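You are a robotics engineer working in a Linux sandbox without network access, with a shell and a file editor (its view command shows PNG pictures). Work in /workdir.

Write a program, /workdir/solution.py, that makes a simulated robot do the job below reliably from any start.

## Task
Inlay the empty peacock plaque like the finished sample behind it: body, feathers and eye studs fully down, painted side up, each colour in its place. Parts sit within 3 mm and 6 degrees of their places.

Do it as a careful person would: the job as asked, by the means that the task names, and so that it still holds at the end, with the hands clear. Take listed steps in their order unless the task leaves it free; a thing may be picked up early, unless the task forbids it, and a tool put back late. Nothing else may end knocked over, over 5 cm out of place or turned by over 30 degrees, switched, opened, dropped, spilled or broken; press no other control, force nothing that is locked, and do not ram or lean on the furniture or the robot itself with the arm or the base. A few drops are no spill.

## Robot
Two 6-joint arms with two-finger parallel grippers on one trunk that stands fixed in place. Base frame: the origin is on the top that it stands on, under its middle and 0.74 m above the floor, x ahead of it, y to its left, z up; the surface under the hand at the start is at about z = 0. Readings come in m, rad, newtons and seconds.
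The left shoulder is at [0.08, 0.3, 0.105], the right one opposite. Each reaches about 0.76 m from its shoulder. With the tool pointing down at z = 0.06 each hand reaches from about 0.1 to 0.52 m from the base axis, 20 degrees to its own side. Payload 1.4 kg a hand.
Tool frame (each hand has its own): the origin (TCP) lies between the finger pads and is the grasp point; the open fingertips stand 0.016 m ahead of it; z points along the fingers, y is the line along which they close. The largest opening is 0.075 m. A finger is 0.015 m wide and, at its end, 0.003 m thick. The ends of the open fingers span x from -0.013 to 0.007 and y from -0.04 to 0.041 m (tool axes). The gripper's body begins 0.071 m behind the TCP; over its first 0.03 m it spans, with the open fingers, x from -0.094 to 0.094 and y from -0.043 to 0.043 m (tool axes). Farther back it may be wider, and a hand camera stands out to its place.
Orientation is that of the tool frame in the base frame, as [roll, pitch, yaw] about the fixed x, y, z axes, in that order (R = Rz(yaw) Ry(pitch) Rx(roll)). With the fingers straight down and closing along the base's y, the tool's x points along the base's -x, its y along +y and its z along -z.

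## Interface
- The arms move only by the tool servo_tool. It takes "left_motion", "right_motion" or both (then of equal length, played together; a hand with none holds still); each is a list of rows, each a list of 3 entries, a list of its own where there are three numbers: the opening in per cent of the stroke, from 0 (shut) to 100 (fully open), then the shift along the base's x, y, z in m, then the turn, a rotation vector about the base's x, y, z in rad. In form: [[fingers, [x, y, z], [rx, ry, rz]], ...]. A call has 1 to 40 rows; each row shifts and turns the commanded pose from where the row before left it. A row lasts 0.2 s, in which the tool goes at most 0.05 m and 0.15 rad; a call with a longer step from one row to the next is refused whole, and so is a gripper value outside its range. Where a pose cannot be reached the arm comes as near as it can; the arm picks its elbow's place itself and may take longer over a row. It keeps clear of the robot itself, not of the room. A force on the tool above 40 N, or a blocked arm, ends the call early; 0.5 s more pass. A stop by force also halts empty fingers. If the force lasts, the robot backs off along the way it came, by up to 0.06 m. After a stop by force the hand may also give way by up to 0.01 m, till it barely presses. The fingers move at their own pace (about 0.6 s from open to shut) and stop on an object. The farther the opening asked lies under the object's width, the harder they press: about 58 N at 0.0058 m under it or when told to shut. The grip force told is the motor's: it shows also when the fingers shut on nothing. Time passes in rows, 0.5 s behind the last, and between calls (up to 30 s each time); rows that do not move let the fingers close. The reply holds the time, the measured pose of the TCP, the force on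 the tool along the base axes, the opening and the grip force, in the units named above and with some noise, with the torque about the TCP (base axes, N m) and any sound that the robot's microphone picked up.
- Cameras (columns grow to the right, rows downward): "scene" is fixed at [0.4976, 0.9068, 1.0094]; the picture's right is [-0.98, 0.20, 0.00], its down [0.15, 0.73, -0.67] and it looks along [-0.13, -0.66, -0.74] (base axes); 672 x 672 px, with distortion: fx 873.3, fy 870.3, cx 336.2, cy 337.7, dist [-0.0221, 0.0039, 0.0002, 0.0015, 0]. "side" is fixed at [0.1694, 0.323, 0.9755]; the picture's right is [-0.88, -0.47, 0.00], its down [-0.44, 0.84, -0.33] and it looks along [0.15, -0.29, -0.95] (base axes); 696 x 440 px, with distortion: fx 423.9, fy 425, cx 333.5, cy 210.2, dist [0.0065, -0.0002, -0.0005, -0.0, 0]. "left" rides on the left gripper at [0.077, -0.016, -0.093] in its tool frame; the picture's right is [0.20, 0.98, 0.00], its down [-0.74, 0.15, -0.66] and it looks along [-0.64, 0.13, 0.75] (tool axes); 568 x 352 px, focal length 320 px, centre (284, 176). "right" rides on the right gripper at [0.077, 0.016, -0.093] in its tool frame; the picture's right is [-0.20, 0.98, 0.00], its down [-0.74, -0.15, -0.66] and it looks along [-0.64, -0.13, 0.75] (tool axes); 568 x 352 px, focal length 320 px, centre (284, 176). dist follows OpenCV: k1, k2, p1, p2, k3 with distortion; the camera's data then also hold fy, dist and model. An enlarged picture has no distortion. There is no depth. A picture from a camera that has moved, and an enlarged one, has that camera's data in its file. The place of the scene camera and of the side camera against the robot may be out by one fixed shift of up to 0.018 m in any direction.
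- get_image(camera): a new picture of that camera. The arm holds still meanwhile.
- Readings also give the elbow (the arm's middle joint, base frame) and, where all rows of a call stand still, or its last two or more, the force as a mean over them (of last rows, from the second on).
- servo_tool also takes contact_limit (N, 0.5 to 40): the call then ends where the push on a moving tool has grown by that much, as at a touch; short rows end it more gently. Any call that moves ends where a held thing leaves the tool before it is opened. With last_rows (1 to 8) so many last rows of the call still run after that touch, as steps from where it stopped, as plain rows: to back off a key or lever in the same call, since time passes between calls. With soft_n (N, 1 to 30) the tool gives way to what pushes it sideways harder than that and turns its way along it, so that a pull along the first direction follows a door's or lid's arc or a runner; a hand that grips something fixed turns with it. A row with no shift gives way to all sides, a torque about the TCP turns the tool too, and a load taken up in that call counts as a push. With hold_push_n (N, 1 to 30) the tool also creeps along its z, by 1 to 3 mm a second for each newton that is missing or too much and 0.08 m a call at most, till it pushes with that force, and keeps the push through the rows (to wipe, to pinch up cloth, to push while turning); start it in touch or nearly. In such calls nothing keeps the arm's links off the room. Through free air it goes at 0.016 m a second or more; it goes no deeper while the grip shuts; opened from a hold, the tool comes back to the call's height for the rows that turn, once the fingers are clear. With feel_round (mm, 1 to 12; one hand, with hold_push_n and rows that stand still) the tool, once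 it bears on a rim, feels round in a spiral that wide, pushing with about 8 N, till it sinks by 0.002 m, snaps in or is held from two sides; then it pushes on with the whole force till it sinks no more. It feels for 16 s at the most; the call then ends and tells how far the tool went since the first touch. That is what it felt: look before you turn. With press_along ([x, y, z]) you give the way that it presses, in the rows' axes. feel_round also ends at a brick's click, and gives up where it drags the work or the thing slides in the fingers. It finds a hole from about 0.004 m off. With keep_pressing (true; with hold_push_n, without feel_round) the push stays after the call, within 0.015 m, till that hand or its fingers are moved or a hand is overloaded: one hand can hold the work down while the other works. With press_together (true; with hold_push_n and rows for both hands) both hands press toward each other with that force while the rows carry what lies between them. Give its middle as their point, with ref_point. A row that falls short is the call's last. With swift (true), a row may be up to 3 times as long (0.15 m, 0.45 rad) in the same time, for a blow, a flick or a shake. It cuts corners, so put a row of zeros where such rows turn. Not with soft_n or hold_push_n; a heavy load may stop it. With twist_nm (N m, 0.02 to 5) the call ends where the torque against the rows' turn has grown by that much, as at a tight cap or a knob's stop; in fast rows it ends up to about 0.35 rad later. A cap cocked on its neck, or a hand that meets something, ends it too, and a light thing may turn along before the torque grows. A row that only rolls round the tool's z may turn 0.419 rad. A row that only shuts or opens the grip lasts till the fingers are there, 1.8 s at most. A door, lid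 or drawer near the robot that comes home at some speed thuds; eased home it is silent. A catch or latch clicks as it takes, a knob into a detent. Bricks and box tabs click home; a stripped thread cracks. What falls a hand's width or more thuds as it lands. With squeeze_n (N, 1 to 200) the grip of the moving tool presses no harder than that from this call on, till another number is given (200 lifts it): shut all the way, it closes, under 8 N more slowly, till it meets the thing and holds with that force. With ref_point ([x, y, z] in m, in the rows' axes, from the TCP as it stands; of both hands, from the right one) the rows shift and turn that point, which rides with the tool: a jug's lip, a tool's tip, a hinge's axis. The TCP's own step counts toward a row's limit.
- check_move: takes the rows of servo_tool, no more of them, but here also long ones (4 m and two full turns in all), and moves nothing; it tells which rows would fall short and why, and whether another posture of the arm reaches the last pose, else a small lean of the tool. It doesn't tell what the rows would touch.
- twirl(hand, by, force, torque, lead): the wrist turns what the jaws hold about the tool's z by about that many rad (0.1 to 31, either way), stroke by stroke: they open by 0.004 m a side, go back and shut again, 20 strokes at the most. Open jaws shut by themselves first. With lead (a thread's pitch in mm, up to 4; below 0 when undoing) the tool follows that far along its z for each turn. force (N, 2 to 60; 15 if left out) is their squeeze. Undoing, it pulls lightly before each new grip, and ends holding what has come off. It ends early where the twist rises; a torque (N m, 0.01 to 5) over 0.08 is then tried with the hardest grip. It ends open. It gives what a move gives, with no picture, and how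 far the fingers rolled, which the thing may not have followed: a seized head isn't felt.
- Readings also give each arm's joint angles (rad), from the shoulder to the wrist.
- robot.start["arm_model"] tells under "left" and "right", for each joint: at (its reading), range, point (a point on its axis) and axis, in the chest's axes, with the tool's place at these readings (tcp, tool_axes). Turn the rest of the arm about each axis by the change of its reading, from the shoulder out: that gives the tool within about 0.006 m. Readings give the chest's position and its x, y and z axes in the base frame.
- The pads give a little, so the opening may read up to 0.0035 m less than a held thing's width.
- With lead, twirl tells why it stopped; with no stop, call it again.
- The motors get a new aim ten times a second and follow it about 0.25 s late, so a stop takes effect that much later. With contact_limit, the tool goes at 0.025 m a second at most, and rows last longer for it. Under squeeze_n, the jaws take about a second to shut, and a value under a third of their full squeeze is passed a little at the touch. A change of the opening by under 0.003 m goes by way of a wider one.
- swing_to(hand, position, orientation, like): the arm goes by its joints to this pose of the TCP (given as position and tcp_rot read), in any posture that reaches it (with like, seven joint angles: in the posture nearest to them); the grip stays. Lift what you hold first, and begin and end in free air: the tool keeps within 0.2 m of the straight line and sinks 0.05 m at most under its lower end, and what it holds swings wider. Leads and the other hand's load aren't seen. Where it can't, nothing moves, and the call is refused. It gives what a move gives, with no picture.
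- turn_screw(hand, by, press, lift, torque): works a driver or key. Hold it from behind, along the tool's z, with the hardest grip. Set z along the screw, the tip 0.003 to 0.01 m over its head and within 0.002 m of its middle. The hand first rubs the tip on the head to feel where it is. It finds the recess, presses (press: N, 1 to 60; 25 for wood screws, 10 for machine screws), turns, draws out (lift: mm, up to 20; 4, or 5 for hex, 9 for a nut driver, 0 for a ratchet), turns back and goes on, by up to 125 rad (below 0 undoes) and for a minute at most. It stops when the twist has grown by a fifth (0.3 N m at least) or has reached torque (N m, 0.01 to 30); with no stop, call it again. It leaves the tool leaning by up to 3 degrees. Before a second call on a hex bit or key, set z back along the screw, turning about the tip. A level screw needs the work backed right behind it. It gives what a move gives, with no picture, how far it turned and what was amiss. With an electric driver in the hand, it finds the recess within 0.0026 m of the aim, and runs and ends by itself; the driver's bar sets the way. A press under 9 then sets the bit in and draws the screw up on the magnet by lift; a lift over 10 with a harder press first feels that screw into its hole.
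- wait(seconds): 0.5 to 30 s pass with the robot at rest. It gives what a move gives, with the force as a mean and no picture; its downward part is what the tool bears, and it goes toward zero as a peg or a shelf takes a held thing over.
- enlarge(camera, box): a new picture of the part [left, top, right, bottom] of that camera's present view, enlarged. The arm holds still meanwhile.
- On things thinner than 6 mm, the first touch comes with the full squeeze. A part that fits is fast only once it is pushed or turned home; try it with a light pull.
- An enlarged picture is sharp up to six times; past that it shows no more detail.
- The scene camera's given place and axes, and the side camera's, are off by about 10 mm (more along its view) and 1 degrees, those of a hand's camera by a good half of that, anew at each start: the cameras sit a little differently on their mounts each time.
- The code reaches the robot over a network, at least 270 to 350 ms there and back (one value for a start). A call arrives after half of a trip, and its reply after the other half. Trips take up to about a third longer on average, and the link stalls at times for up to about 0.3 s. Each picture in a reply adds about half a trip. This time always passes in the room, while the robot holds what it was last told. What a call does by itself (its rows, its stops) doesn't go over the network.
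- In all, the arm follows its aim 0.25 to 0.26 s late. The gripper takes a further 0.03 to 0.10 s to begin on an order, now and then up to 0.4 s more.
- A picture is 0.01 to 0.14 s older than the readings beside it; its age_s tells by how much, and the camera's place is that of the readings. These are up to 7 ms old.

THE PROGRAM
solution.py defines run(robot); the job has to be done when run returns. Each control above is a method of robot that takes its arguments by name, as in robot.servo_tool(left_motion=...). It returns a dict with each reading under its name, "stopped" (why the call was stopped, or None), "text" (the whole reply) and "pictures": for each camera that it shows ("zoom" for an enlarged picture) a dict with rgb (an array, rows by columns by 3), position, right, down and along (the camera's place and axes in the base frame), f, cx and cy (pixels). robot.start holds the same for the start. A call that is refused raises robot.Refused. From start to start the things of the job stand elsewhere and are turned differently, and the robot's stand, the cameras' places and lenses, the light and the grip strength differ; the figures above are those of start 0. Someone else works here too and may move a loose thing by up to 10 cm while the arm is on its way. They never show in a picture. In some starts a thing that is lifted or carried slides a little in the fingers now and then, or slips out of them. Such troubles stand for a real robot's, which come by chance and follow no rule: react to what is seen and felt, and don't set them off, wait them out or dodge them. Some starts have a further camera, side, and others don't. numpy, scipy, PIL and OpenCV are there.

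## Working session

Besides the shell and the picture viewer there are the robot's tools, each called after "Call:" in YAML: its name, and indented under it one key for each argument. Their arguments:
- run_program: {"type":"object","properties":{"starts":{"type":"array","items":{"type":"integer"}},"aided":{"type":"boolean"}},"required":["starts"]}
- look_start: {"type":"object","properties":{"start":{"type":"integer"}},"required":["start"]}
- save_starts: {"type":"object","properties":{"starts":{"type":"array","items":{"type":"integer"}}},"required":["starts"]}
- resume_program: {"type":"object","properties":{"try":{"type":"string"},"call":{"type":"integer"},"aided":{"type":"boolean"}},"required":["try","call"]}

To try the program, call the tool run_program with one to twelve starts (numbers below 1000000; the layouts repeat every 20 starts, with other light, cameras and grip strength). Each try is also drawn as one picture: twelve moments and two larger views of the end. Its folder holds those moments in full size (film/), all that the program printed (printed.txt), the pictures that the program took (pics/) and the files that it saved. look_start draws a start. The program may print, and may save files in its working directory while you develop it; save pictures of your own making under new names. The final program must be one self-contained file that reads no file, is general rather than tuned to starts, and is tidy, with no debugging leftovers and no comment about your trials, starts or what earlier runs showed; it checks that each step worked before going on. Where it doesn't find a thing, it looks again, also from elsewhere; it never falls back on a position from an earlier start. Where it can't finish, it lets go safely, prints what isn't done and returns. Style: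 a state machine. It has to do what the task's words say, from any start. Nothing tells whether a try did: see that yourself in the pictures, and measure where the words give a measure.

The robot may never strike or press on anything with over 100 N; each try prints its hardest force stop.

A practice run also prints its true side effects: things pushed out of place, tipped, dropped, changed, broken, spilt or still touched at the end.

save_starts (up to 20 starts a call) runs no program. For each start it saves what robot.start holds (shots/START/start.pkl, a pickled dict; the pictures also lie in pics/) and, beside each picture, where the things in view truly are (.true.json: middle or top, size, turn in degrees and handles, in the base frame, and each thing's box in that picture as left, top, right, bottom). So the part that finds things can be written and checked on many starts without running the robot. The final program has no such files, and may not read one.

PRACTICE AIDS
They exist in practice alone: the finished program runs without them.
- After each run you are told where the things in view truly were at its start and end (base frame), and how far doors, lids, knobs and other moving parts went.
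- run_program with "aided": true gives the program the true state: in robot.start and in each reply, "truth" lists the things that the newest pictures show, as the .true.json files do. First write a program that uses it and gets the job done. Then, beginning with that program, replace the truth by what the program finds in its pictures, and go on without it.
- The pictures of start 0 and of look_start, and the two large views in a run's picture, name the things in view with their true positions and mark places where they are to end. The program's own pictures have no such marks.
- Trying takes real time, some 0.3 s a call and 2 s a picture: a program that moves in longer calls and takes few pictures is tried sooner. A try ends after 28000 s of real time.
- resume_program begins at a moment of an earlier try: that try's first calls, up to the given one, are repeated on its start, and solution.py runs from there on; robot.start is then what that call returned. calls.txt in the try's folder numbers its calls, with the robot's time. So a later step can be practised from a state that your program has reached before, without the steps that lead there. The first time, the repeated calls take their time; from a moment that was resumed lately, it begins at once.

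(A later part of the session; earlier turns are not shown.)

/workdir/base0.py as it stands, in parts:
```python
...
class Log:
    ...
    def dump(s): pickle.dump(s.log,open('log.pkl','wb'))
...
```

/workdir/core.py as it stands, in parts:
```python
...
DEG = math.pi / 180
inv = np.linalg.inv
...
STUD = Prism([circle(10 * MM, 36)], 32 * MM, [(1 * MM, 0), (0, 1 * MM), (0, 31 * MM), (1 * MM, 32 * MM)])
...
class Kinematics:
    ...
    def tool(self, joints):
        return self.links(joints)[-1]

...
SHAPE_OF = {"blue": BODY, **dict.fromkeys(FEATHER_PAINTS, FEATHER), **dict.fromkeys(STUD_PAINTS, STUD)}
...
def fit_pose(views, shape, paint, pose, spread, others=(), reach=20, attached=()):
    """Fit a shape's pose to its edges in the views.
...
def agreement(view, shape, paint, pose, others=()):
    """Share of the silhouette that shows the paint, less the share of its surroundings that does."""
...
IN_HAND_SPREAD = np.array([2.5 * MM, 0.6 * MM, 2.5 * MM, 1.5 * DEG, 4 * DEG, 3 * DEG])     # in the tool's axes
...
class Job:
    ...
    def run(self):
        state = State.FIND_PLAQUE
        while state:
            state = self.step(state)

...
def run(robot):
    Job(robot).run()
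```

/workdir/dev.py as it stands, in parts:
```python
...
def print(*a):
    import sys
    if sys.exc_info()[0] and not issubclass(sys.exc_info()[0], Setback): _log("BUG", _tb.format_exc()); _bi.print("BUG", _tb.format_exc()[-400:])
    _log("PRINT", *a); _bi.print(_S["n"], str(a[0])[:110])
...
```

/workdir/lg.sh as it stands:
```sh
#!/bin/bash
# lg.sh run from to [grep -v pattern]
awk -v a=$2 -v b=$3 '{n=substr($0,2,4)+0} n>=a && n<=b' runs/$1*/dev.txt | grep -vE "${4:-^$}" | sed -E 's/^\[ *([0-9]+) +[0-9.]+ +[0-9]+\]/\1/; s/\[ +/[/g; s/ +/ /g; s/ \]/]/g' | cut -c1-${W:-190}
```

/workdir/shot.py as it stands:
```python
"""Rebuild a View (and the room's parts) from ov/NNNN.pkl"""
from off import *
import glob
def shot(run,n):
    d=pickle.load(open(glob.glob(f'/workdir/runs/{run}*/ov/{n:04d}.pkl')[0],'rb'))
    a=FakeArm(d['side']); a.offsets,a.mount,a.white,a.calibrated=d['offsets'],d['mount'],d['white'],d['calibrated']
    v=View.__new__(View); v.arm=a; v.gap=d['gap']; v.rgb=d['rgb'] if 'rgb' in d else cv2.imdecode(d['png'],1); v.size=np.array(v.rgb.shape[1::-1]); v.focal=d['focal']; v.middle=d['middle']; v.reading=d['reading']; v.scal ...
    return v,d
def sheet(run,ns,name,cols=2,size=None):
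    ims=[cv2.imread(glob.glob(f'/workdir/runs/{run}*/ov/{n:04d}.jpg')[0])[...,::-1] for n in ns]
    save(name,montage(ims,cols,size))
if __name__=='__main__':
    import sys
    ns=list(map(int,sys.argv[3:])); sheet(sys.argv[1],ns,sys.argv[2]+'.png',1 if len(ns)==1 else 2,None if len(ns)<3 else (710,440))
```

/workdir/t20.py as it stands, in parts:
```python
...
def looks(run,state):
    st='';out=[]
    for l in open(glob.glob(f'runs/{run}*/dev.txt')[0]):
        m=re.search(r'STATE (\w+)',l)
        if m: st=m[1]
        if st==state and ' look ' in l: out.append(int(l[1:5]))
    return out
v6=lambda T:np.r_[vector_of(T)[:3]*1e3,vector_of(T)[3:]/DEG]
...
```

```bash
cd /workdir && md5sum solution.py final_027.py && grep -n "STATE APPROACH\|PRINT" runs/028_start305/dev.txt | tail -8 | cut -c1-200; ./lg.sh 028_start305 440 492 "det |look"
```

```text
0878fb83b7ec6dc41febed7dba19ac98  solution.py
1c2c3aa103a5d6958e139d98a0b314b8  final_027.py
672:[ 392  934.8  910] STATE APPROACH stud 4 yellow at [ 574.7 -200.2   -1.5    0.2    0.1    0. ] stage right tilt 22 cost 5.4 goal [180.  65.   0.   0.   0.  60.]
700:[ 411  980.1  940] STATE APPROACH stud 4 yellow at [180.  65.   0.   0.   0.  60.] seat left tilt 0 cost 1.7 goal [417.   95.6  20.    0.    0.  163.6]
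737:[ 433 1031.0  983] STATE APPROACH stud 5 orange at [ 349.  -248.3   -1.6   -0.     0.1   -0. ] seat right tilt 10 cost 2.1 goal [384.6  43.9  20.    0.    0.  -78.9]
830:[ 490 1205.2 1193] PRINT insert: the part does not go into the seat of stud 5
845:[ 500 1225.4 1208] STATE APPROACH stud 5 orange at [360. -85.   0.  -0.  -0. -90.] seat right tilt 10 cost 2.2 goal [384.6  43.9  20.    0.    0.  116.1]
856:[ 504 1236.1 1219] STATE APPROACH stud 5 orange at [354.5 -80.9   8.2  79.8 -61.7  79.9] tip right tilt 58 cost 1.9 goal [360.  -87.8   1.7  -7.8  -7.8 -89.8]
885:[ 522 1283.2 1257] STATE APPROACH stud 5 orange at [360.6 -94.4  -0.9  -0.1   0.1   0. ] seat right tilt 10 cost 2.2 goal [384.6  43.9  20.    0.    0.  -48.9]
921:[ 543 1329.4 1297] STATE APPROACH stud 6 pink at [ 473.7 -174.6   -1.6    0.    -0.1   -0. ] seat right tilt 0 cost 1.7 goal [327.6  16.   20.   -0.   -0.  -95.7]
440 fit sight_loose orange [348.5 -250.3 -1.6 -0.3 0.9 -0.] moved [-0.3 -0.6 1.9 0.1 0.4 -0.] s0.69 n59
441 servo r 3 g0 [0. 0. 0.] [0. 0. 0.] -> [365.5 -243.4 32.8] F [-0.2 0.7 -0.6] gap 18.8 {'squeeze_n': 30.0} 
442 servo r 4 g0 [-0.3 -0.1 20.1] [0. -0. -0.] -> [365.1 -244.2 50.8] F [-0.3 0.7 -2.3] gap 18.8 
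442 STATE CARRY 
443 servo r 3 g0 [-0.6 -0.1 37.8] [0. -0. 0.] -> [364.4 -244.1 87.] F [-0.6 0.2 -0.9] gap 18.8 
444 servo r 15 g0 [27.5 300.5 8.4] [6.8 0.7 -79.] -> [391.4 54.9 101.3] F [-3.2 -2.4 -0.6] gap 18.8 
445 servo r 9 g0 [0.6 1.5 -10.9] [0.5 0.1 -0.] -> [392.2 58.5 90.7] F [1.6 0.9 1.1] gap 18.8 
445 STATE ALIGN 
446 fit sight_held orange [385.4 45.8 50.8 -0.2 -0.3 -79.3] moved [-0.6 -0.2 1.2 -0.1 -0.3 0.] s0.91 n39
446 fit sight_seat teal [381.5 44.5 19.8 0.2 -0.3 -47.8] moved [-2.5 -1.9 -0.2 0.3 -0.2 1.2] s0.91 n83
447 servo r 9 g0 [-3.2 -2.1 -4.6] [0.3 -0.3 -0.1] -> [390. 55.8 81.6] F [3. 1.6 0.4] gap 18.8 rel [0.8 0.6 21.6 -0.5 -0.1 -0.1] tips 17.5 
448 servo r 8 g0 [-0.8 0.5 3.6] [0.2 -0.3 0.1] -> [388.6 56.8 88.] F [0.5 0.7 0.3] gap 18.8 rel [-0.5 0. 27.8 0.3 0.1 0.1] tips 17.5 
449 servo r 8 g0 [0.3 -0.3 -1.1] [-0.1 0.2 -0.1] -> [388.5 55.8 86.2] F [-2.6 -1.3 -0.6] gap 18.8 rel [0.5 -0.5 26.1 -0. -0. 0.1] tips 17.5 
450 servo r 8 g0 [0.3 0.3 -0.] [0. -0. -0.] -> [389.8 55.7 84.9] F [0.7 0.1 -0.6] gap 18.8 rel [0.9 0.7 24.8 -0. -0.1 0.1] tips 17.5 
451 fit sight_held orange [382.5 43.8 45.2 0.1 -0.3 -79.2] moved [-0.2 -0. 0.5 -0. 0.1 0.] s0.70 n30
451 fit sight_held orange [387.6 31.2 51.7 -16.9 -30.9 -77.7] moved [-0.7 -1.1 4.5 -1.6 -4. -0.] s0.82 n31
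451 fit sight_held orange [383.4 39.5 47.1 -6.9 -11. -79.2] moved [-3.4 -2.1 2.7 -2.4 2.2 0.] s0.40 n17
451 fit sight_held orange [382.7 41.1 43.1 -2.7 -2.1 -79.2] moved [2.5 -0.5 -1.7 -1. -2.8 -0.] s0.76 n32
451 fit sight_held orange [381.3 46.5 44.8 4.5 7.3 -79.1] moved [5.1 1.4 -0.1 2.3 -5.8 -0.] s0.43 n20
451 fit sight_held orange [377.4 55.6 51. 17.6 27.7 -78.] moved [1.7 1. 2.7 3.4 2.7 -0.] s0.24 n14
451 fit sight_held orange [390. 25.8 41.5 -15. -30.3 -77.5] moved [3.3 -0.3 -2.6 -0.6 -2.5 0.] s0.74 n29
451 fit sight_held orange [383. 35.6 38.9 -7.5 -6.1 -79.6] moved [0.6 -3.1 -0.6 -5.8 5.3 0.] s0.60 n26
451 fit sight_held orange [382.6 43.8 45.1 0.1 -0.4 -79.2] moved [0.8 0.2 6.3 -0. 0.1 0.] s0.70 n30
451 fit sight_held orange [381.5 46. 43.7 4.8 7.7 -79.1] moved [5.4 1.4 5. 2.3 -5.3 -0.] s0.39 n18
451 fit sight_held orange [373.7 61.4 39.3 11.7 28.1 -77.] moved [-0.4 -0.5 -5.2 -1.2 -0.6 0.] s0.08 n6
451 fit sight_seat teal [381.8 43.4 19.4 -0.2 0. -47.8] moved [-1.5 -2.4 -0.6 -0.2 -0.1 1.1] s0.84 n76
452 servo r 35 g0 [-1.1 -6. -5.1] [29.1 12. 2.2] -> [387.8 50.3 80.2] F [-0.9 -0.8 -0.1] gap 18.8 rel [-0.6 -0.9 26.5 -0.4 0. 0.1] tips 12.3 
453 servo r 8 g0 [0.7 -0.5 -0.3] [0.1 -0.3 -0.1] -> [388.2 50. 79.5] F [-1.7 -0.4 0.2] gap 18.8 rel [-0.3 -0.4 25.6 0.1 0.1 -0.] tips 12.3 
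454 fit sight_held orange [381.4 43. 45.2 -1.1 -0.8 -80.] moved [0.2 -0.9 0.6 -0.3 -1. 0.] s0.82 n36
454 fit sight_seat teal [382.1 42.9 20.3 -0. 0. -48.1] moved [-0.9 -2.5 0.3 -0.1 0. 0.8] s0.97 n74
455 servo r 8 g0 [1.4 -1.1 0.6] [1.1 -0.1 0.1] -> [390. 49.2 82.] F [-1. -0.4 0.3] gap 18.8 rel [-0.2 0.5 27.9 0.2 0.1 0.1] tips 9.5 
456 servo r 8 g0 [-0.3 -0.2 -1.5] [-0.1 0.1 -0.1] -> [389.4 48.7 78.8] F [-1.5 -0.6 0.3] gap 18.8 rel [0.2 -0.4 24.7 -0.2 -0.1 -0.2] tips 9.5 
456 STATE INSERT 
457 servo r 4 g0 [0.3 0.3 -4.7] [0.1 -0.2 0.3] -> [390.8 49.2 77.4] F [-1.4 0.5 1.1] gap 18.8 rel [0. 1.2 23.3 0.1 -0.1 -0.2] tips 9.5 
458 servo r 8 g0 [-1.1 -0.2 -9.3] [0. 0.1 0.2] -> [389.9 50. 75.6] F [0.6 0.1 2.7] gap 18.8 rel [-1.4 0.8 21.5 0.7 0.9 0.3] tips 9.5 
459 servo r 36 g0 [0.2 -1.1 5.9] [-0.8 0.3 -0.2] -> [388.6 48.2 74.6] F [-0.9 -1.1 0.6] gap 18.8 rel [0.5 -1.3 20.6 -0.1 0.1 -0.1] tips 9.5 
460 servo r 35 g0 [0.1 -0. -1.] [0. -0. -0.] -> [389. 48.7 74.8] F [-0.8 -0.6 1.7] gap 18.8 rel [0. -0.7 20.8 0.2 0.2 0.1] tips 9.5 
461 servo r 2 g0 [0.1 1.1 5.2] [1. -0.5 0.2] -> [390.4 47.5 75.2] F [-5.2 -2. -0.2] gap 18.8 rel [1.4 0.6 21.1 0.3 0.3 -0.1] tips 9.5 
462 servo r 9 g0 [-0.8 1.4 4.9] [-0.3 0.2 0.1] -> [389.3 49.6 79.8] F [-1.8 -1.6 -0.4] gap 18.8 rel [-0.6 -0.3 25.7 -0.1 -0.2 0.1] tips 9.5 
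462 STATE ALIGN 
463 fit sight_held orange [382.2 43.3 45.5 0.2 0.2 -80.] moved [-0.2 0.1 -0.1 0.1 0.5 -0.] s0.76 n32
463 fit sight_seat teal [381.6 45.6 19.9 -0. -0. -47.8] moved [-3.3 -1.2 -0.1 -0. -0. 1.1] s0.99 n69
464 servo r 8 g0 [-0.3 2.1 0.1] [-0.3 -0.1 -0.] -> [389.1 52.2 81.1] F [-0.1 -0.6 -0.7] gap 18.8 rel [-0.5 0.3 27.1 0.1 0.1 -0.] tips 10.8 
464 STATE INSERT 
465 servo r 5 g0 [-0. -0.4 -7.2] [-0.2 0.1 0.] -> [388.8 52.1 76.8] F [-1.4 -0.7 -1.2] gap 18.8 rel [-0.5 0.1 22.8 0.5 0.3 0.1] tips 10.8 
466 servo r 8 g0 [0.2 -0.3 -8.9] [-0.4 0.4 -0.1] -> [388.5 52.3 75.7] F [-0.3 -1. 2.9] gap 18.8 rel [-0.8 -0.3 21.8 0.2 0.5 0.] tips 10.8 
467 servo r 36 g0 [-1.1 -1. 5.6] [-0.4 -0.1 0.1] -> [387.3 50.5 75.4] F [-0.3 -0.9 0.7] gap 18.8 rel [0.7 -2.1 21.7 -0.4 0.4 0.2] tips 10.8 
468 servo r 35 g0 [0. -0.1 -0.3] [-0. -0. 0.] -> [389.1 49.7 75.6] F [-5. -1.7 0.3] gap 18.8 rel [1.7 -0.2 21.7 0.2 0.5 -0.1] tips 10.8 
469 servo r 2 g0 [0.8 -0.7 5.2] [1.3 -0.5 -0.1] -> [389. 50.1 76.6] F [0.9 0.7 -0.4] gap 18.8 rel [1.3 -0.2 22.7 0.2 0.6 -0.1] tips 10.8 
470 servo r 8 g0 [-0. 1.6 3.3] [-0.7 0.1 0.1] -> [387.9 50.3 76.9] F [0.5 0. -0.5] gap 18.8 rel [1.3 -1.5 23. -0.2 -0.2 -0.1] tips 10.8 
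470 STATE ALIGN 
471 fit sight_held orange [380.9 43.4 43.5 -0.7 -0. -80.] moved [0. 0. 0.7 -0.4 -0.1 -0.] s0.82 n33
471 fit sight_seat teal [381.4 45.7 20.1 -0. -0. -47.7] moved [-3.5 -1.3 0.1 -0. -0. 1.2] s0.99 n69
472 servo r 8 g0 [0.7 1.5 2.7] [0.4 -0.5 0.] -> [387.9 51.7 80.7] F [-2. -0.8 -0.9] gap 18.8 rel [0. -0.7 27. 0.2 -0.1 0.1] tips 9.8 
473 servo r 8 g0 [0.6 0.1 -0.8] [0.1 0.1 -0.1] -> [389. 52.8 78.9] F [-0.3 -0.5 0.1] gap 18.8 rel [-1. 0.6 25.3 0. 0.1 0.1] tips 9.8 
474 servo r 8 g0 [-0.2 -0.6 0.4] [-0.1 0. -0.1] -> [388.7 51.9 80.] F [-0.1 0.3 0.] gap 18.8 rel [-0.1 0.1 26.4 -0.1 -0.1 0.] tips 9.8 
474 STATE INSERT 
475 servo r 5 g0 [0. -0.1 -6.4] [0.1 -0.1 -0.] -> [389.8 52. 76.9] F [0.8 -0.7 0.6] gap 18.8 rel [-0. 1.3 23.2 0.3 0.1 0.] tips 9.8 
476 servo r 8 g0 [-1.1 -0.2 -9.3] [-0.2 0.3 -0.] -> [388.5 52.7 76.] F [2.1 -0.2 3.6] gap 18.8 rel [-1.6 0.4 22.4 0.5 1.3 0.] tips 9.8 
477 servo r 37 g0 [0.2 -1.2 6.7] [-0.6 0. 0.] -> [388.6 51.5 76.] F [3. 1.5 1.] gap 18.8 rel [0.2 -0.1 22.4 0.1 0.1 0.2] tips 9.8 
478 servo r 35 g0 [0.1 0. 0.] [-0. -0. -0.1] -> [388.4 51.8 76.1] F [-3.7 -2. 0.9] gap 18.8 rel [-0.3 -0.1 22.4 0.3 0.6 -0.1] tips 9.8 
479 servo r 2 g0 [0.5 1.3 5.1] [1.4 -0.5 -0.1] -> [390. 51.5 77.1] F [5.1 1.7 -1.4] gap 18.8 rel [0.2 1.5 23.4 0.4 0.7 -0.4] tips 9.8 
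480 servo r 8 g0 [-1.4 0.3 2.5] [-0.8 0.3 0.3] -> [387.4 51.4 78.4] F [-1.7 -0.8 -0.9] gap 18.8 rel [0.1 -1.3 24.8 0. 0.1 0.3] tips 9.8 
480 STATE ALIGN 
481 fit sight_held orange [380.4 44.9 44.3 0.3 -0.6 -79.6] moved [0.1 -0. -0.5 0.4 -0.3 0.] s0.83 n35
481 fit sight_seat teal [381.4 45.9 20.1 0.1 -0.1 -47.5] moved [-3.6 -1.1 0.1 0.1 -0.1 1.4] s0.96 n82
482 servo r 8 g0 [1.4 0.6 1.5] [0.1 0.4 0.1] -> [389.5 52.6 80.5] F [-1.2 -0.1 0.1] gap 18.8 rel [-0.4 0.8 26.6 -0.1 -0.2 -0.2] tips 9.6 
483 servo r 8 g0 [-0.6 -0.5 -0.5] [0.2 -0.1 0.2] -> [387. 52. 79.3] F [-1. -1.1 -0.3] gap 18.8 rel [-0.2 -1.8 25.4 -0.2 -0.2 -0.] tips 9.6 
484 servo r 8 g0 [1.1 -0. 0.3] [0.1 -0.1 0.] -> [388.4 52.4 79.9] F [0.6 0.3 0.1] gap 18.8 rel [-0.5 -0.2 26. 0. 0.1 0.] tips 9.6 
484 STATE INSERT 
485 servo r 5 g0 [0.5 -0.4 -6.] [-0.1 -0. -0.1] -> [389.5 52.7 77.7] F [-0.3 0.3 1.9] gap 18.8 rel [-0.7 1.1 23.7 0.4 0.3 0.] tips 9.6 
486 servo r 8 g0 [-0.6 -0.7 -9.8] [-0.4 0.4 -0.] -> [389.1 52.7 76.2] F [-1.1 -0.5 3.7] gap 18.8 rel [-1. 0.6 22.3 0.2 0.6 0.1] tips 9.6 
487 servo r 37 g0 [-0.2 -0.7 7.2] [-0.4 -0. 0.] -> [388.4 51.9 76.1] F [-0.7 0.1 0.7] gap 18.8 rel [-0.1 -0.3 22.3 0.2 0.3 0.2] tips 9.6 
488 servo r 35 g0 [0.1 -0. -0.1] [-0. -0. -0.] -> [388.1 52.7 76.3] F [-1.7 -1.9 0.6] gap 18.8 rel [-1. -0.4 22.4 0.2 0.4 0.] tips 9.6 
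489 servo r 2 g0 [0. 2. 5.2] [1.2 -0.4 0.1] -> [388.4 52.4 76.8] F [0.3 0.2 -0.3] gap 18.8 rel [-0.7 -0.2 22.9 0.2 0.5 -0.] tips 9.6 
490 servo r 8 g0 [0.4 -0.4 3.1] [-0.5 0.1 -0.] -> [388.4 51.5 77.7] F [-0.8 -0.2 -0.1] gap 18.8 rel [0.5 -0.5 23.8 -0. -0.2 -0.1] tips 9.6 
490 PRINT insert: the part does not go into the seat of stud 5
490 STATE RECOVER 
491 servo r 6 g0 [0. 0. 0.] [0. 0. 0.] -> [388.5 51.5 77.8] F [-2.2 0.1 -0.1] gap 18.8 
492 servo r 3 g0 [-0.3 -0.2 20.1] [-0. -0. 0.] -> [387.3 50.8 94.] F [-0.1 0.6 -1.] gap 18.8 
492 STATE CARRY 
```

```bash
cd /workdir && W=260 ./lg.sh 028_start307 284 330 "det "
```

```text
284 servo r 20 g0 [-0.2 -0.2 -15.9] [-0.2 0.6 0.2] -> [334.3 -73. 58.4] F [2.9 1.4 3.4] gap 18.7 rel [-0.2 0.3 1.1 0.1 0. 0.1] tips 19.6 
284 STATE RELEASE 
285 servo r 2 g0 [1.2 1.2 5.1] [0.4 -0.4 0.] -> [333.9 -73.2 58.8] F [-0.6 -1.7 -0.3] gap 18.7 
286 servo r 3 g36 [0. 0. 0.] [0. 0. 0.] -> [334. -73.3 58.8] F [-1.6 -0.4 -0.9] gap 26.7 {'squeeze_n': 30.0} 
287 servo r 6 g36 [-0.9 -0.7 55.] [0. -0. 0.] -> [333.7 -73.6 111.6] F [-2.8 -2.6 -2.8] gap 26.7 
287 STATE CHECK 
288 look r x2.4 q [38. 26. -15. -14. 3. -2.]
288 fit sight_seat purple [332.5 -86.4 17.2 -0.5 -0. -79.8] moved [0.8 -3.2 -2.8 -0.3 -0.3 0.8] s0.84 n120
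288 seated stud [0.6 0.4 -0.3 0.6 0.1 0.] True s0.98 n41
288 STATE CHOOSE missing {} known 13
288 STATE APPROACH stud 5 orange at [145.5 -303.8 -0.7 -0.1 0.2 0.] seat right tilt 10 cost 3.7 goal [391. -56.9 20. 0. 0. -3.7]
289 check every row is in reach
290 servo r 13 g45 [-158.2 -232. -19.5] [1.3 11.3 -84.4] -> [175.3 -304.7 93.2] F [3.3 0.7 1.] gap 33.8 
291 look r x1.0 q [-21. -21. 41. -13. 6. -26.]
291 fit sight_loose orange [136.2 -308.6 -3.1 -0.5 1.3 -0.] moved [-0.2 -0.4 -1.3 -0.2 0.6 0.] s0.80 n66
292 check every row is in reach
292 STATE GRIP 
293 servo r 10 g45 [-24.4 1.2 -38.3] [0.1 1.1 -0.7] -> [152.4 -302.4 57.7] F [1.1 0. 0.2] gap 33.8 {'right hand out of reach, approached as far as the arm can': "row 5 (row 5: the arm would meet the robot's body; short by 0.005 m and 0.035 rad)"}
293 PRINT grip: the right arm fell short of a pose
293 STATE RECOVER 
294 servo r 6 g45 [0. 0. 0.] [0. 0. 0.] -> [152.3 -302.3 57.7] F [0.4 -0.3 0.7] gap 33.8 
295 servo r 6 g45 [-1.1 0.5 55.1] [-0. -0. -0.] -> [150.3 -301.7 109.] F [0.2 -0.3 -0.3] gap 33.8 
295 STATE SEARCH 
296 check every row is in reach
297 servo r 5 g45 [75.8 111.5 -2.7] [11. 12.3 9.6] -> [225.4 -193. 108.] F [-4.8 -0.2 -0.4] gap 33.8 
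298 servo r 3 g100 [0. 0. 0.] [0. 0. 0.] -> [226.1 -192.4 108.1] F [-0.9 -0.8 0.3] gap 74.6 {'squeeze_n': 30.0} 
299 look r x1.0 q [7. 2. 26. -10. 20. -45.]
299 STATE CHOOSE missing {} known 13
299 STATE APPROACH stud 5 orange at [138.3 -308.4 -1.1 -0.2 0.3 -0.] seat right tilt 10 cost 5.1 goal [391. -56.9 20. 0. 0. 11.3]
300 check every row is in reach
301 servo r 5 g45 [-48.8 -123.2 -15.8] [-11.8 -11.2 -24.] -> [178. -314.7 92.8] F [3.2 -0.4 1.2] gap 39.5 
302 servo r 3 g45 [0. 0. 0.] [0. 0. 0.] -> [177.7 -314.4 92.7] F [-0.2 0.2 0.1] gap 33.6 {'squeeze_n': 30.0} 
303 look r x1.0 q [-30. -22. 42. -14. 8. -33.]
303 fit sight_loose orange [135.5 -308.3 -3.8 -0.5 1. -0.] moved [-0.3 -0.5 -1.5 -0.2 0.5 -0.] s0.80 n66
304 check right hand would fall short: row 1 (row 1: the arm would meet the robot's body; short by 0.02 m and 0.0 rad; no clear posture reaches the last pose from here; i
304 STATE CHOOSE missing {} known 13
304 STATE APPROACH stud 5 orange at [135.5 -308.3 -3.8 -0.5 1. -0.] seat right tilt 20 cost 5.9 goal [391. -56.9 20. -0. -0. -168.7]
305 check every row is in reach
306 servo r 3 g45 [-7.8 -7.8 -7.1] [7.6 5.6 -0.2] -> [170.1 -322.3 84.] F [-0.3 1.7 -0.4] gap 33.6 
307 look r x1.0 q [-36. -13. 41. -12. 10. -27.]
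307 fit sight_loose orange [135.2 -307.4 -4.2 -1.1 0.3 0.] moved [-0. -0.4 -2. -0.5 0.1 0.] s0.85 n61
308 check every row is in reach
308 STATE GRIP 
309 servo r 10 g45 [-20.6 18.2 -30.6] [-0.1 -0.9 0.1] -> [152.5 -307.6 60.1] F [0.7 -0.7 0.6] gap 33.6 {'right hand out of reach, approached as far as the arm can': "row 3 (row 3: the arm would meet the robot's body; short by 0.007 m and 0.0 rad)"}
309 PRINT grip: the right arm fell short of a pose
309 STATE RECOVER 
310 servo r 6 g45 [0. 0. 0.] [0. 0. 0.] -> [152.5 -307.5 60.] F [0.8 -1.6 1.1] gap 33.6 
311 servo r 5 g45 [-0.8 0.6 45.1] [-0. 0. 0.] -> [151.1 -306.3 103.1] F [0.1 1.8 -1.5] gap 33.6 
312 servo r 5 g45 [0.2 -2.3 14.6] [-2.7 -16. 0.3] -> [152.6 -309.8 119.1] F [1.4 0.6 1.] gap 33.6 
312 STATE SEARCH 
313 check every row is in reach
314 servo r 7 g45 [76.6 58.2 63.5] [-3.3 -11.1 -38.7] -> [227.6 -251.4 180.4] F [0.4 -1.2 -2.4] gap 33.6 
315 servo r 3 g100 [0. 0. 0.] [0. 0. 0.] -> [228.1 -251.4 181.2] F [0.3 0. -0.7] gap 75.0 {'squeeze_n': 30.0} 
316 look r x1.0 q [0. -45. 34. -13. 2. -100.]
316 STATE CHOOSE missing {} known 13
316 STATE APPROACH stud 5 orange at [141.3 -309.6 -1.3 -0.3 0.3 0.] seat right tilt 20 cost 4.9 goal [391. -56.9 20. 0. 0. 176.3]
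317 check every row is in reach
318 servo r 10 g45 [-60.4 -66.4 -93.8] [8.3 29.5 50.8] -> [169.1 -317.7 88.7] F [-0.2 -1.5 2.] gap 33.9 
319 look r x1.0 q [-29. -12. 39. -11. 8. -19.]
319 fit sight_loose orange [135.9 -308.1 -2.8 -1. 0. 0.] moved [0. -0.1 -1.6 -0.6 -0. 0.] s0.83 n60
320 check every row is in reach
320 STATE GRIP 
321 servo r 10 g45 [-19.9 15.1 -34.6] [-0.3 0.7 -0.2] -> [148.3 -301.6 54.] F [-2.2 0.6 -0.5] gap 33.9 
322 servo r 5 g45 [1.3 -1.2 -20.] [-0.5 -0.6 0.3] -> [150.9 -303.4 35.8] F [-0.4 0.9 0.7] gap 33.9 
323 servo r 7 g45 [0. 0. 0.] [-0. -0. -0.] -> [149.5 -302.9 34.4] F [0.5 -1.4 -0.1] gap 33.9 
324 look r x1.9 q [-27. -13. 53. -24. 8. -20.]
324 fit sight_loose orange [136.6 -307.1 -2.9 -0.8 0.4 -0.] moved [0.6 1. -0. 0.3 0.4 0.] s0.54 n45
325 servo r 3 g0 [0. 0. 0.] [0. 0. 0.] -> [149.5 -302.7 34.2] F [-0.5 0.3 0.2] gap 18.9 {'squeeze_n': 30.0} 
326 servo r 4 g0 [-0.4 0.2 20.1] [-0. -0. 0.] -> [148.9 -302.3 52.6] F [0.2 1. -0.7] gap 18.9 
326 STATE CARRY 
327 servo r 3 g0 [-0.7 0.4 38.8] [-0. -0. -0.] -> [148.5 -301.7 91.3] F [0.3 0.8 -1.7] gap 18.9 
328 servo r 32 g0 [242.3 251.1 0.1] [-2.7 -4.8 177.] -> [391.3 -53.2 93.] F [0.4 0. 0.1] gap 18.9 
329 servo r 8 g0 [-0.4 2.7 -6.6] [-0.3 -0.6 0.2] -> [391.2 -49.6 86.6] F [0.1 -0.1 0.1] gap 18.9 
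329 STATE ALIGN 
330 look r x1.8 q [50. 33. -15. -18. -17. 78.]
330 fit sight_held orange [392.7 -56. 50.9 -2.4 1.5 176.5] moved [-1.2 0.5 1.5 1. 1.3 0.] s0.98 n41
330 fit sight_seat teal [389.1 -56.9 17.7 0.2 0. -47.9] moved [-1.3 -1.4 -2.3 0.1 0.1 0.8] s0.89 n72
```

```bash
cd /workdir && cat mv.py && python3 mv.py 028_start305 g305a 2 446 451 454 463 && ./lg.sh 028_start305 492 505 "det "
```

```text
"""mv.py RUN name cols n1 n2 ... : montage of overlays"""
import sys,glob,cv2,numpy as np
d=glob.glob(f'/workdir/runs/{sys.argv[1]}*')[0]; c=int(sys.argv[3])
ims=[cv2.imread(f'{d}/ov/{int(n):04d}.jpg') for n in sys.argv[4:]]
ims=[cv2.resize(i,(852,528)) for i in ims]
while len(ims)%c: ims.append(0*ims[0])
m=np.vstack([np.hstack(ims[i:i+c]) for i in range(0,len(ims),c)])
if c>2: m=cv2.resize(m,None,fx=2/c,fy=2/c,interpolation=cv2.INTER_AREA)
cv2.imwrite(f'/workdir/viz/{sys.argv[2]}.png',m)
492 servo r 3 g0 [-0.3 -0.2 20.1] [-0. -0. 0.] -> [387.3 50.8 94.] F [-0.1 0.6 -1.] gap 18.8 
492 STATE CARRY 
493 servo r 2 g0 [-0. -0. -0.] [-0. -0. -0.] -> [387.4 50.8 94.1] F [0.1 0.2 -0.7] gap 18.8 
494 servo r 7 g0 [-17.2 -133.8 -16.8] [-0.1 -0.3 -10.2] -> [369.9 -80.4 80.3] F [2.9 0.8 0.1] gap 18.8 
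495 servo r 12 g0 [0.8 -2.4 -40.2] [-0. 0.1 0.1] -> [371.5 -83.5 43.5] F [-0.4 1. -0.6] gap 18.8 
495 STATE SET_DOWN 
496 servo r 8 g0 [-0.7 0.7 -6.4] [0. 0.3 -0.2] -> [370.5 -83.1 36.6] F [-0.3 -0.2 -0.5] gap 18.8 
497 servo r 6 g0 [-2. -1.9 -12.5] [-1.5 0.7 -0.] -> [370.3 -83. 33.7] F [0.9 0.3 2.4] gap 18.8 
498 servo r 3 g0 [1.5 1.7 8.6] [1.4 -0.4 0.1] -> [370.2 -83.2 34.2] F [-0.9 -0.7 0.9] gap 18.8 
499 servo r 3 g36 [0. 0. 0.] [0. 0. 0.] -> [370.2 -83.2 34.2] F [-0.3 0. 0.] gap 26.8 {'squeeze_n': 30.0} 
500 servo r 6 g36 [-0.8 -0.2 55.3] [-0. -0. 0.] -> [369.2 -83.6 84.] F [1.4 -0.3 -2.9] gap 26.8 
500 STATE CHOOSE missing {} known 13
500 STATE APPROACH stud 5 orange at [360. -85. 0. -0. -0. -90.] seat right tilt 10 cost 2.2 goal [384.6 43.9 20. 0. 0. 116.1]
501 servo r 23 g45 [-0.8 22.9 8.7] [-33.3 -53.2 153.2] -> [369.1 -61.5 98.] F [-5.9 -6.6 -2.6] gap 33.6 
502 look r x1.0 q [45. 37. -27. -7. -7. 45.]
502 fit sight_loose orange [362.2 -112.1 7.4 -80.1 61.1 80.7] moved [1.4 -0.1 0.4 0. -0.2 0.] s0.73 n77
502 STATE CHOOSE missing {} known 13
502 STATE EXAMINE 
503 servo r 8 g100 [-14. -63.8 4.4] [25.2 -0.1 41.1] -> [355.2 -122.9 101.] F [1.4 1.5 0.3] gap 75.2 
504 look r x1.0 q [30. 6. 13. -28. 15. 101.]
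504 STATE CHOOSE missing {} known 13
504 STATE APPROACH stud 5 orange at [354.5 -80.9 8.2 79.8 -61.7 79.9] tip right tilt 58 cost 1.9 goal [360. -87.8 1.7 -7.8 -7.8 -89.8]
505 servo r 28 g45 [21.7 4.2 -32.6] [0.6 86.4 -187.4] -> [376.4 -119.6 70.2] F [-1.5 -0.7 0.4] gap 34.0 
```

View /workdir/viz/g305a.png

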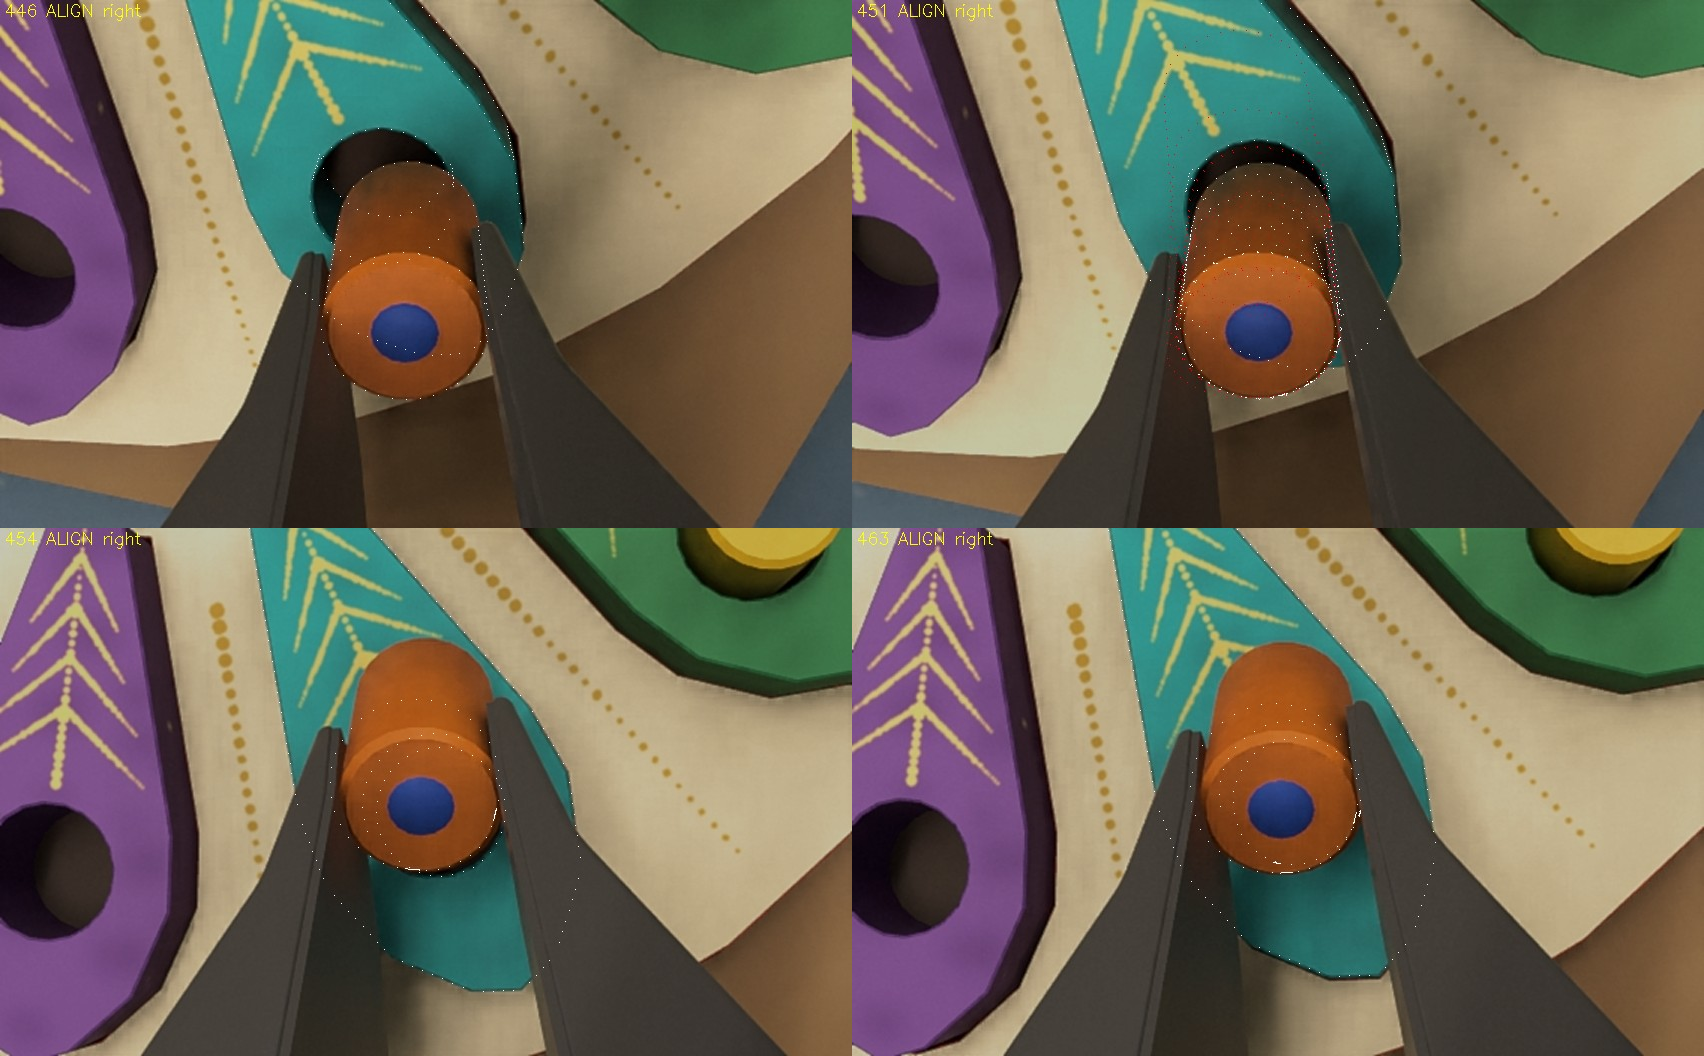

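```bash
cd /workdir && cat stl.py slides.py; ls -d runs/02[4-8]* | tr '\n' ' '; cat t20.py | head -40
```

```text
"""load a saved job state offline"""
from off import *
import core, io, zlib, glob
class R0:
    start=pickle.load(open('/workdir/shots/0/start.pkl','rb'))
def state(run,name):
    f=sorted(glob.glob(f'/workdir/runs/{run}*/st/{name}*'))[0]
    job=Job(R0())
    class U(pickle.Unpickler):
        def persistent_load(s,k): return {"left":job.arms[0],"right":job.arms[1],**vars(core)}[k]
    d=U(io.BytesIO(zlib.decompress(open(f,'rb').read()))).load(); r=job.room
    vars(job).update(d["job"]); r.parts,r.jig,r.sample=d["parts"],d["jig"],d["sample"] or r.sample
    r.clutter.add(np.unpackbits(d["known"])[:r.clutter.known.size].reshape(r.clutter.known.shape)>0)
    for a,v in zip(job.arms,d["arms"]): vars(a).update(v)
    return job
def show(t):
    return t and f"{t.kind} {t.arm.name} tilt {180-lean(t.grip)/DEG:.0f} cost {t.cost:.1f} goal {v6(t.goal).round()}"
import glob,re,sys,numpy as np
for d in sorted(glob.glob(sys.argv[1])):
    out=[]
    for l in open(d+'/dev.txt'):
        m=re.search(r'^\[ *(\d+).*fit sight_held (\w+) \[.*?\] moved \[(.*?)\] s([\d.]+) n(\d+)',l)
        if m:
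            v=np.array(m[3].split(),float)
            if np.linalg.norm(v[:3])>5 or np.linalg.norm(v[3:])>6: out.append(f"{m[1]} {m[2]} {v.round().astype(int).tolist()} s{m[4]}")
    print(d[5:],len(out),out[:5])
runs/024_start140 runs/024_start144 runs/024_start147 runs/024_start182 runs/025_start205 runs/025_start214 runs/025_start228 runs/025_start232 runs/025_start233 runs/025_start235 runs/025_start236 runs/025_start238 runs/026_start214 runs/026_start232 runs/026_start236 runs/026_start238 runs/027_start300 runs/027_start301 runs/027_start302 runs/027_start303 runs/027_start304 runs/027_start305 runs/027_start306 runs/027_start307 runs/027_start308 runs/027_start309 runs/028_start302 runs/028_start303 runs/028_start304 runs/028_start305 runs/028_start307 runs/028_start309 from shot import *
import re,core
def looks(run,state):
    st='';out=[]
    for l in open(glob.glob(f'runs/{run}*/dev.txt')[0]):
        m=re.search(r'STATE (\w+)',l)
        if m: st=m[1]
        if st==state and ' look ' in l: out.append(int(l[1:5]))
    return out
v6=lambda T:np.r_[vector_of(T)[:3]*1e3,vector_of(T)[3:]/DEG]
np.set_printoptions(precision=2,suppress=True,linewidth=200)
if __name__=='__main__':
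  res={}
  for run in ('010_start103','010_start104','010_start106'):
    for n in looks(run,'CHECK'):
        v,d=shot(run,n)
        if d['paint'] not in STUD_PAINTS: continue
        me=[p for p in d['parts'] if p[3]][0]
        host=min([p for p in d['parts'] if p[0] in FEATHER_PAINTS and p[2]],key=lambda p:norm(p[1][:2,3]-me[1][:2,3]))
        oth=[(SHAPE_OF[p[0]],p[1]) for p in d['parts'] if p is not host and p is not me]+[(PLAQUE_FACE,d['plaque']@shift(0,0,-POCKET_DEPTH))]
        f=fit_pose([v],FEATHER,host[0],host[1],LANDMARK_SPREAD,oth+[(STUD,me[1])],10)
        f=fit_pose([v],FEATHER,host[0],f.pose,LANDMARK_SPREAD,oth+[(STUD,f.pose)],3)
        T=f.pose@turn('z',math.atan2(*apply(inv(f.pose),v.eye)[1::-1]))
        row=[]
        for r in (10,):
            S=STUD
            g=fit_pose([v],S,me[0],T,[5*MM]*3+[.3*DEG,.3*DEG,1e-4],oth+[(FEATHER,f.pose)],6)
            e=v6(inv(T)@g.pose); row.append(f"{e[:3]} s{g.support:.2f} n{g.count}")
        print(run[-3:],n,f"x{v.scale:.1f} eye",apply(inv(T),v.eye)[[0,2]].round(3)*1e3,f"F s{f.support:.2f} n{f.count} sd",np.sqrt(np.diag(f.covariance))[:3]*1e3,*row)
```

```bash
cd /workdir && cat shot.py && cat > t50.py <<'E'
"""in-hand fit bench: all candidates on saved ALIGN views, with true and perturbed priors"""
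from t20 import *
import sys,time
from multiprocessing import Pool
runs=[r[5:] for g in ('024','025','028') for r in sorted(glob.glob(f'runs/{g}*'))]
def one(run):
    out=[]
    rng=np.random.default_rng(int(run[-3:]))
    for n in looks(run,'ALIGN'):
        v,d=shot(run,n)
        if d['in_hand'] is None: continue
        shape=SHAPE_OF[d['paint']]
        spread=IN_HAND_SPREAD@np.abs(np.kron(np.eye(2),d['in_hand'][:3,:3]))
        if shape is STUD: spread[5]=.01*DEG
        f=fit_pose([v],shape,d['paint'],v.tool@d['in_hand'],spread,(),10)
        out.append((run,n,d['paint'],f.support,f.count,agreement(v,shape,d['paint'],f.pose),v6(inv(v.tool@d['in_hand'])@f.pose)))
    return out
if __name__=='__main__':
    with Pool(2) as p: res=sum(p.map(one,runs),[])
    pickle.dump(res,open('held0.pkl','wb'))
    for paint in SHAPE_OF:
        a=np.array([r[3:6] for r in res if r[2]==paint])
        print(paint,len(a),'support',np.percentile(a[:,0],[0,2,10,50]),'count',np.percentile(a[:,1],[0,2,10,50]),'agree',np.percentile(a[:,2],[0,2,10,50]))
    for r in res:
        if r[3]<.75 or r[5]<.6 or r[4]<30: print(r[:3],f'{r[3]:.2f} {r[4]} {r[5]:.2f}',r[6])
E
time python3 t50.py
```

```text
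"""Rebuild a View (and the room's parts) from ov/NNNN.pkl"""
from off import *
import glob
def shot(run,n):
    d=pickle.load(open(glob.glob(f'/workdir/runs/{run}*/ov/{n:04d}.pkl')[0],'rb'))
    a=FakeArm(d['side']); a.offsets,a.mount,a.white,a.calibrated=d['offsets'],d['mount'],d['white'],d['calibrated']
    v=View.__new__(View); v.arm=a; v.gap=d['gap']; v.rgb=d['rgb'] if 'rgb' in d else cv2.imdecode(d['png'],1); v.size=np.array(v.rgb.shape[1::-1]); v.focal=d['focal']; v.middle=d['middle']; v.reading=d['reading']; v.scale=v.focal/FOCAL; v.robot=d['robot']; v.refresh()
    return v,d
def sheet(run,ns,name,cols=2,size=None):
    ims=[cv2.imread(glob.glob(f'/workdir/runs/{run}*/ov/{n:04d}.jpg')[0])[...,::-1] for n in ns]
    save(name,montage(ims,cols,size))
if __name__=='__main__':
    import sys
    ns=list(map(int,sys.argv[3:])); sheet(sys.argv[1],ns,sys.argv[2]+'.png',1 if len(ns)==1 else 2,None if len(ns)<3 else (710,440))
blue 28 support [0.73 0.75 0.76 0.88] count [ 90.    90.54 104.2  148.  ] agree [0.86 0.86 0.88 0.91]
green 64 support [0.76 0.77 0.82 0.89] count [122.   131.34 149.9  169.5 ] agree [0.64 0.7  0.81 0.84]
teal 54 support [0.67 0.77 0.82 0.9 ] count [101.   131.06 153.3  175.5 ] agree [0.76 0.76 0.77 0.8 ]
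purple 66 support [0.79 0.81 0.85 0.89] count [135. 138. 160. 170.] agree [0.77 0.78 0.79 0.82]
pink 63 support [0.82 0.83 0.86 0.98] count [36.   36.24 39.2  44.  ] agree [0.83 0.84 0.84 0.87]
orange 70 support [0.7  0.77 0.82 0.98] count [30.  32.  35.9 43.5] agree [0.28 0.31 0.73 0.83]
yellow 54 support [0.89 0.93 0.95 1.  ] count [37.  39.  40.  44.5] agree [0.76 0.77 0.83 0.85]
('025_start228', 259, 'teal') 0.67 101 0.81 [ 0.21  0.82 -1.03  0.64 -0.75 -1.05]
('025_start233', 82, 'blue') 0.73 106 0.87 [ 0.7  -0.3   0.61 -0.15 -0.37  0.1 ]
('028_start305', 451, 'orange') 0.70 30 0.71 [-0.25 -0.03  0.45 -0.03  0.07  0.  ]
('028_start305', 454, 'orange') 0.82 36 0.28 [ 0.23 -0.88  0.56 -0.33 -1.02  0.  ]
('028_start305', 463, 'orange') 0.76 32 0.34 [-0.16  0.07 -0.13  0.07  0.52 -0.  ]
('028_start305', 471, 'orange') 0.82 33 0.34 [ 0.01  0.    0.65 -0.37 -0.13 -0.  ]
('028_start305', 481, 'orange') 0.83 35 0.29 [ 0.1  -0.01 -0.47  0.44 -0.32  0.  ]
real	0m12.113s
user	0m20.712s
sys	0m1.541s
```

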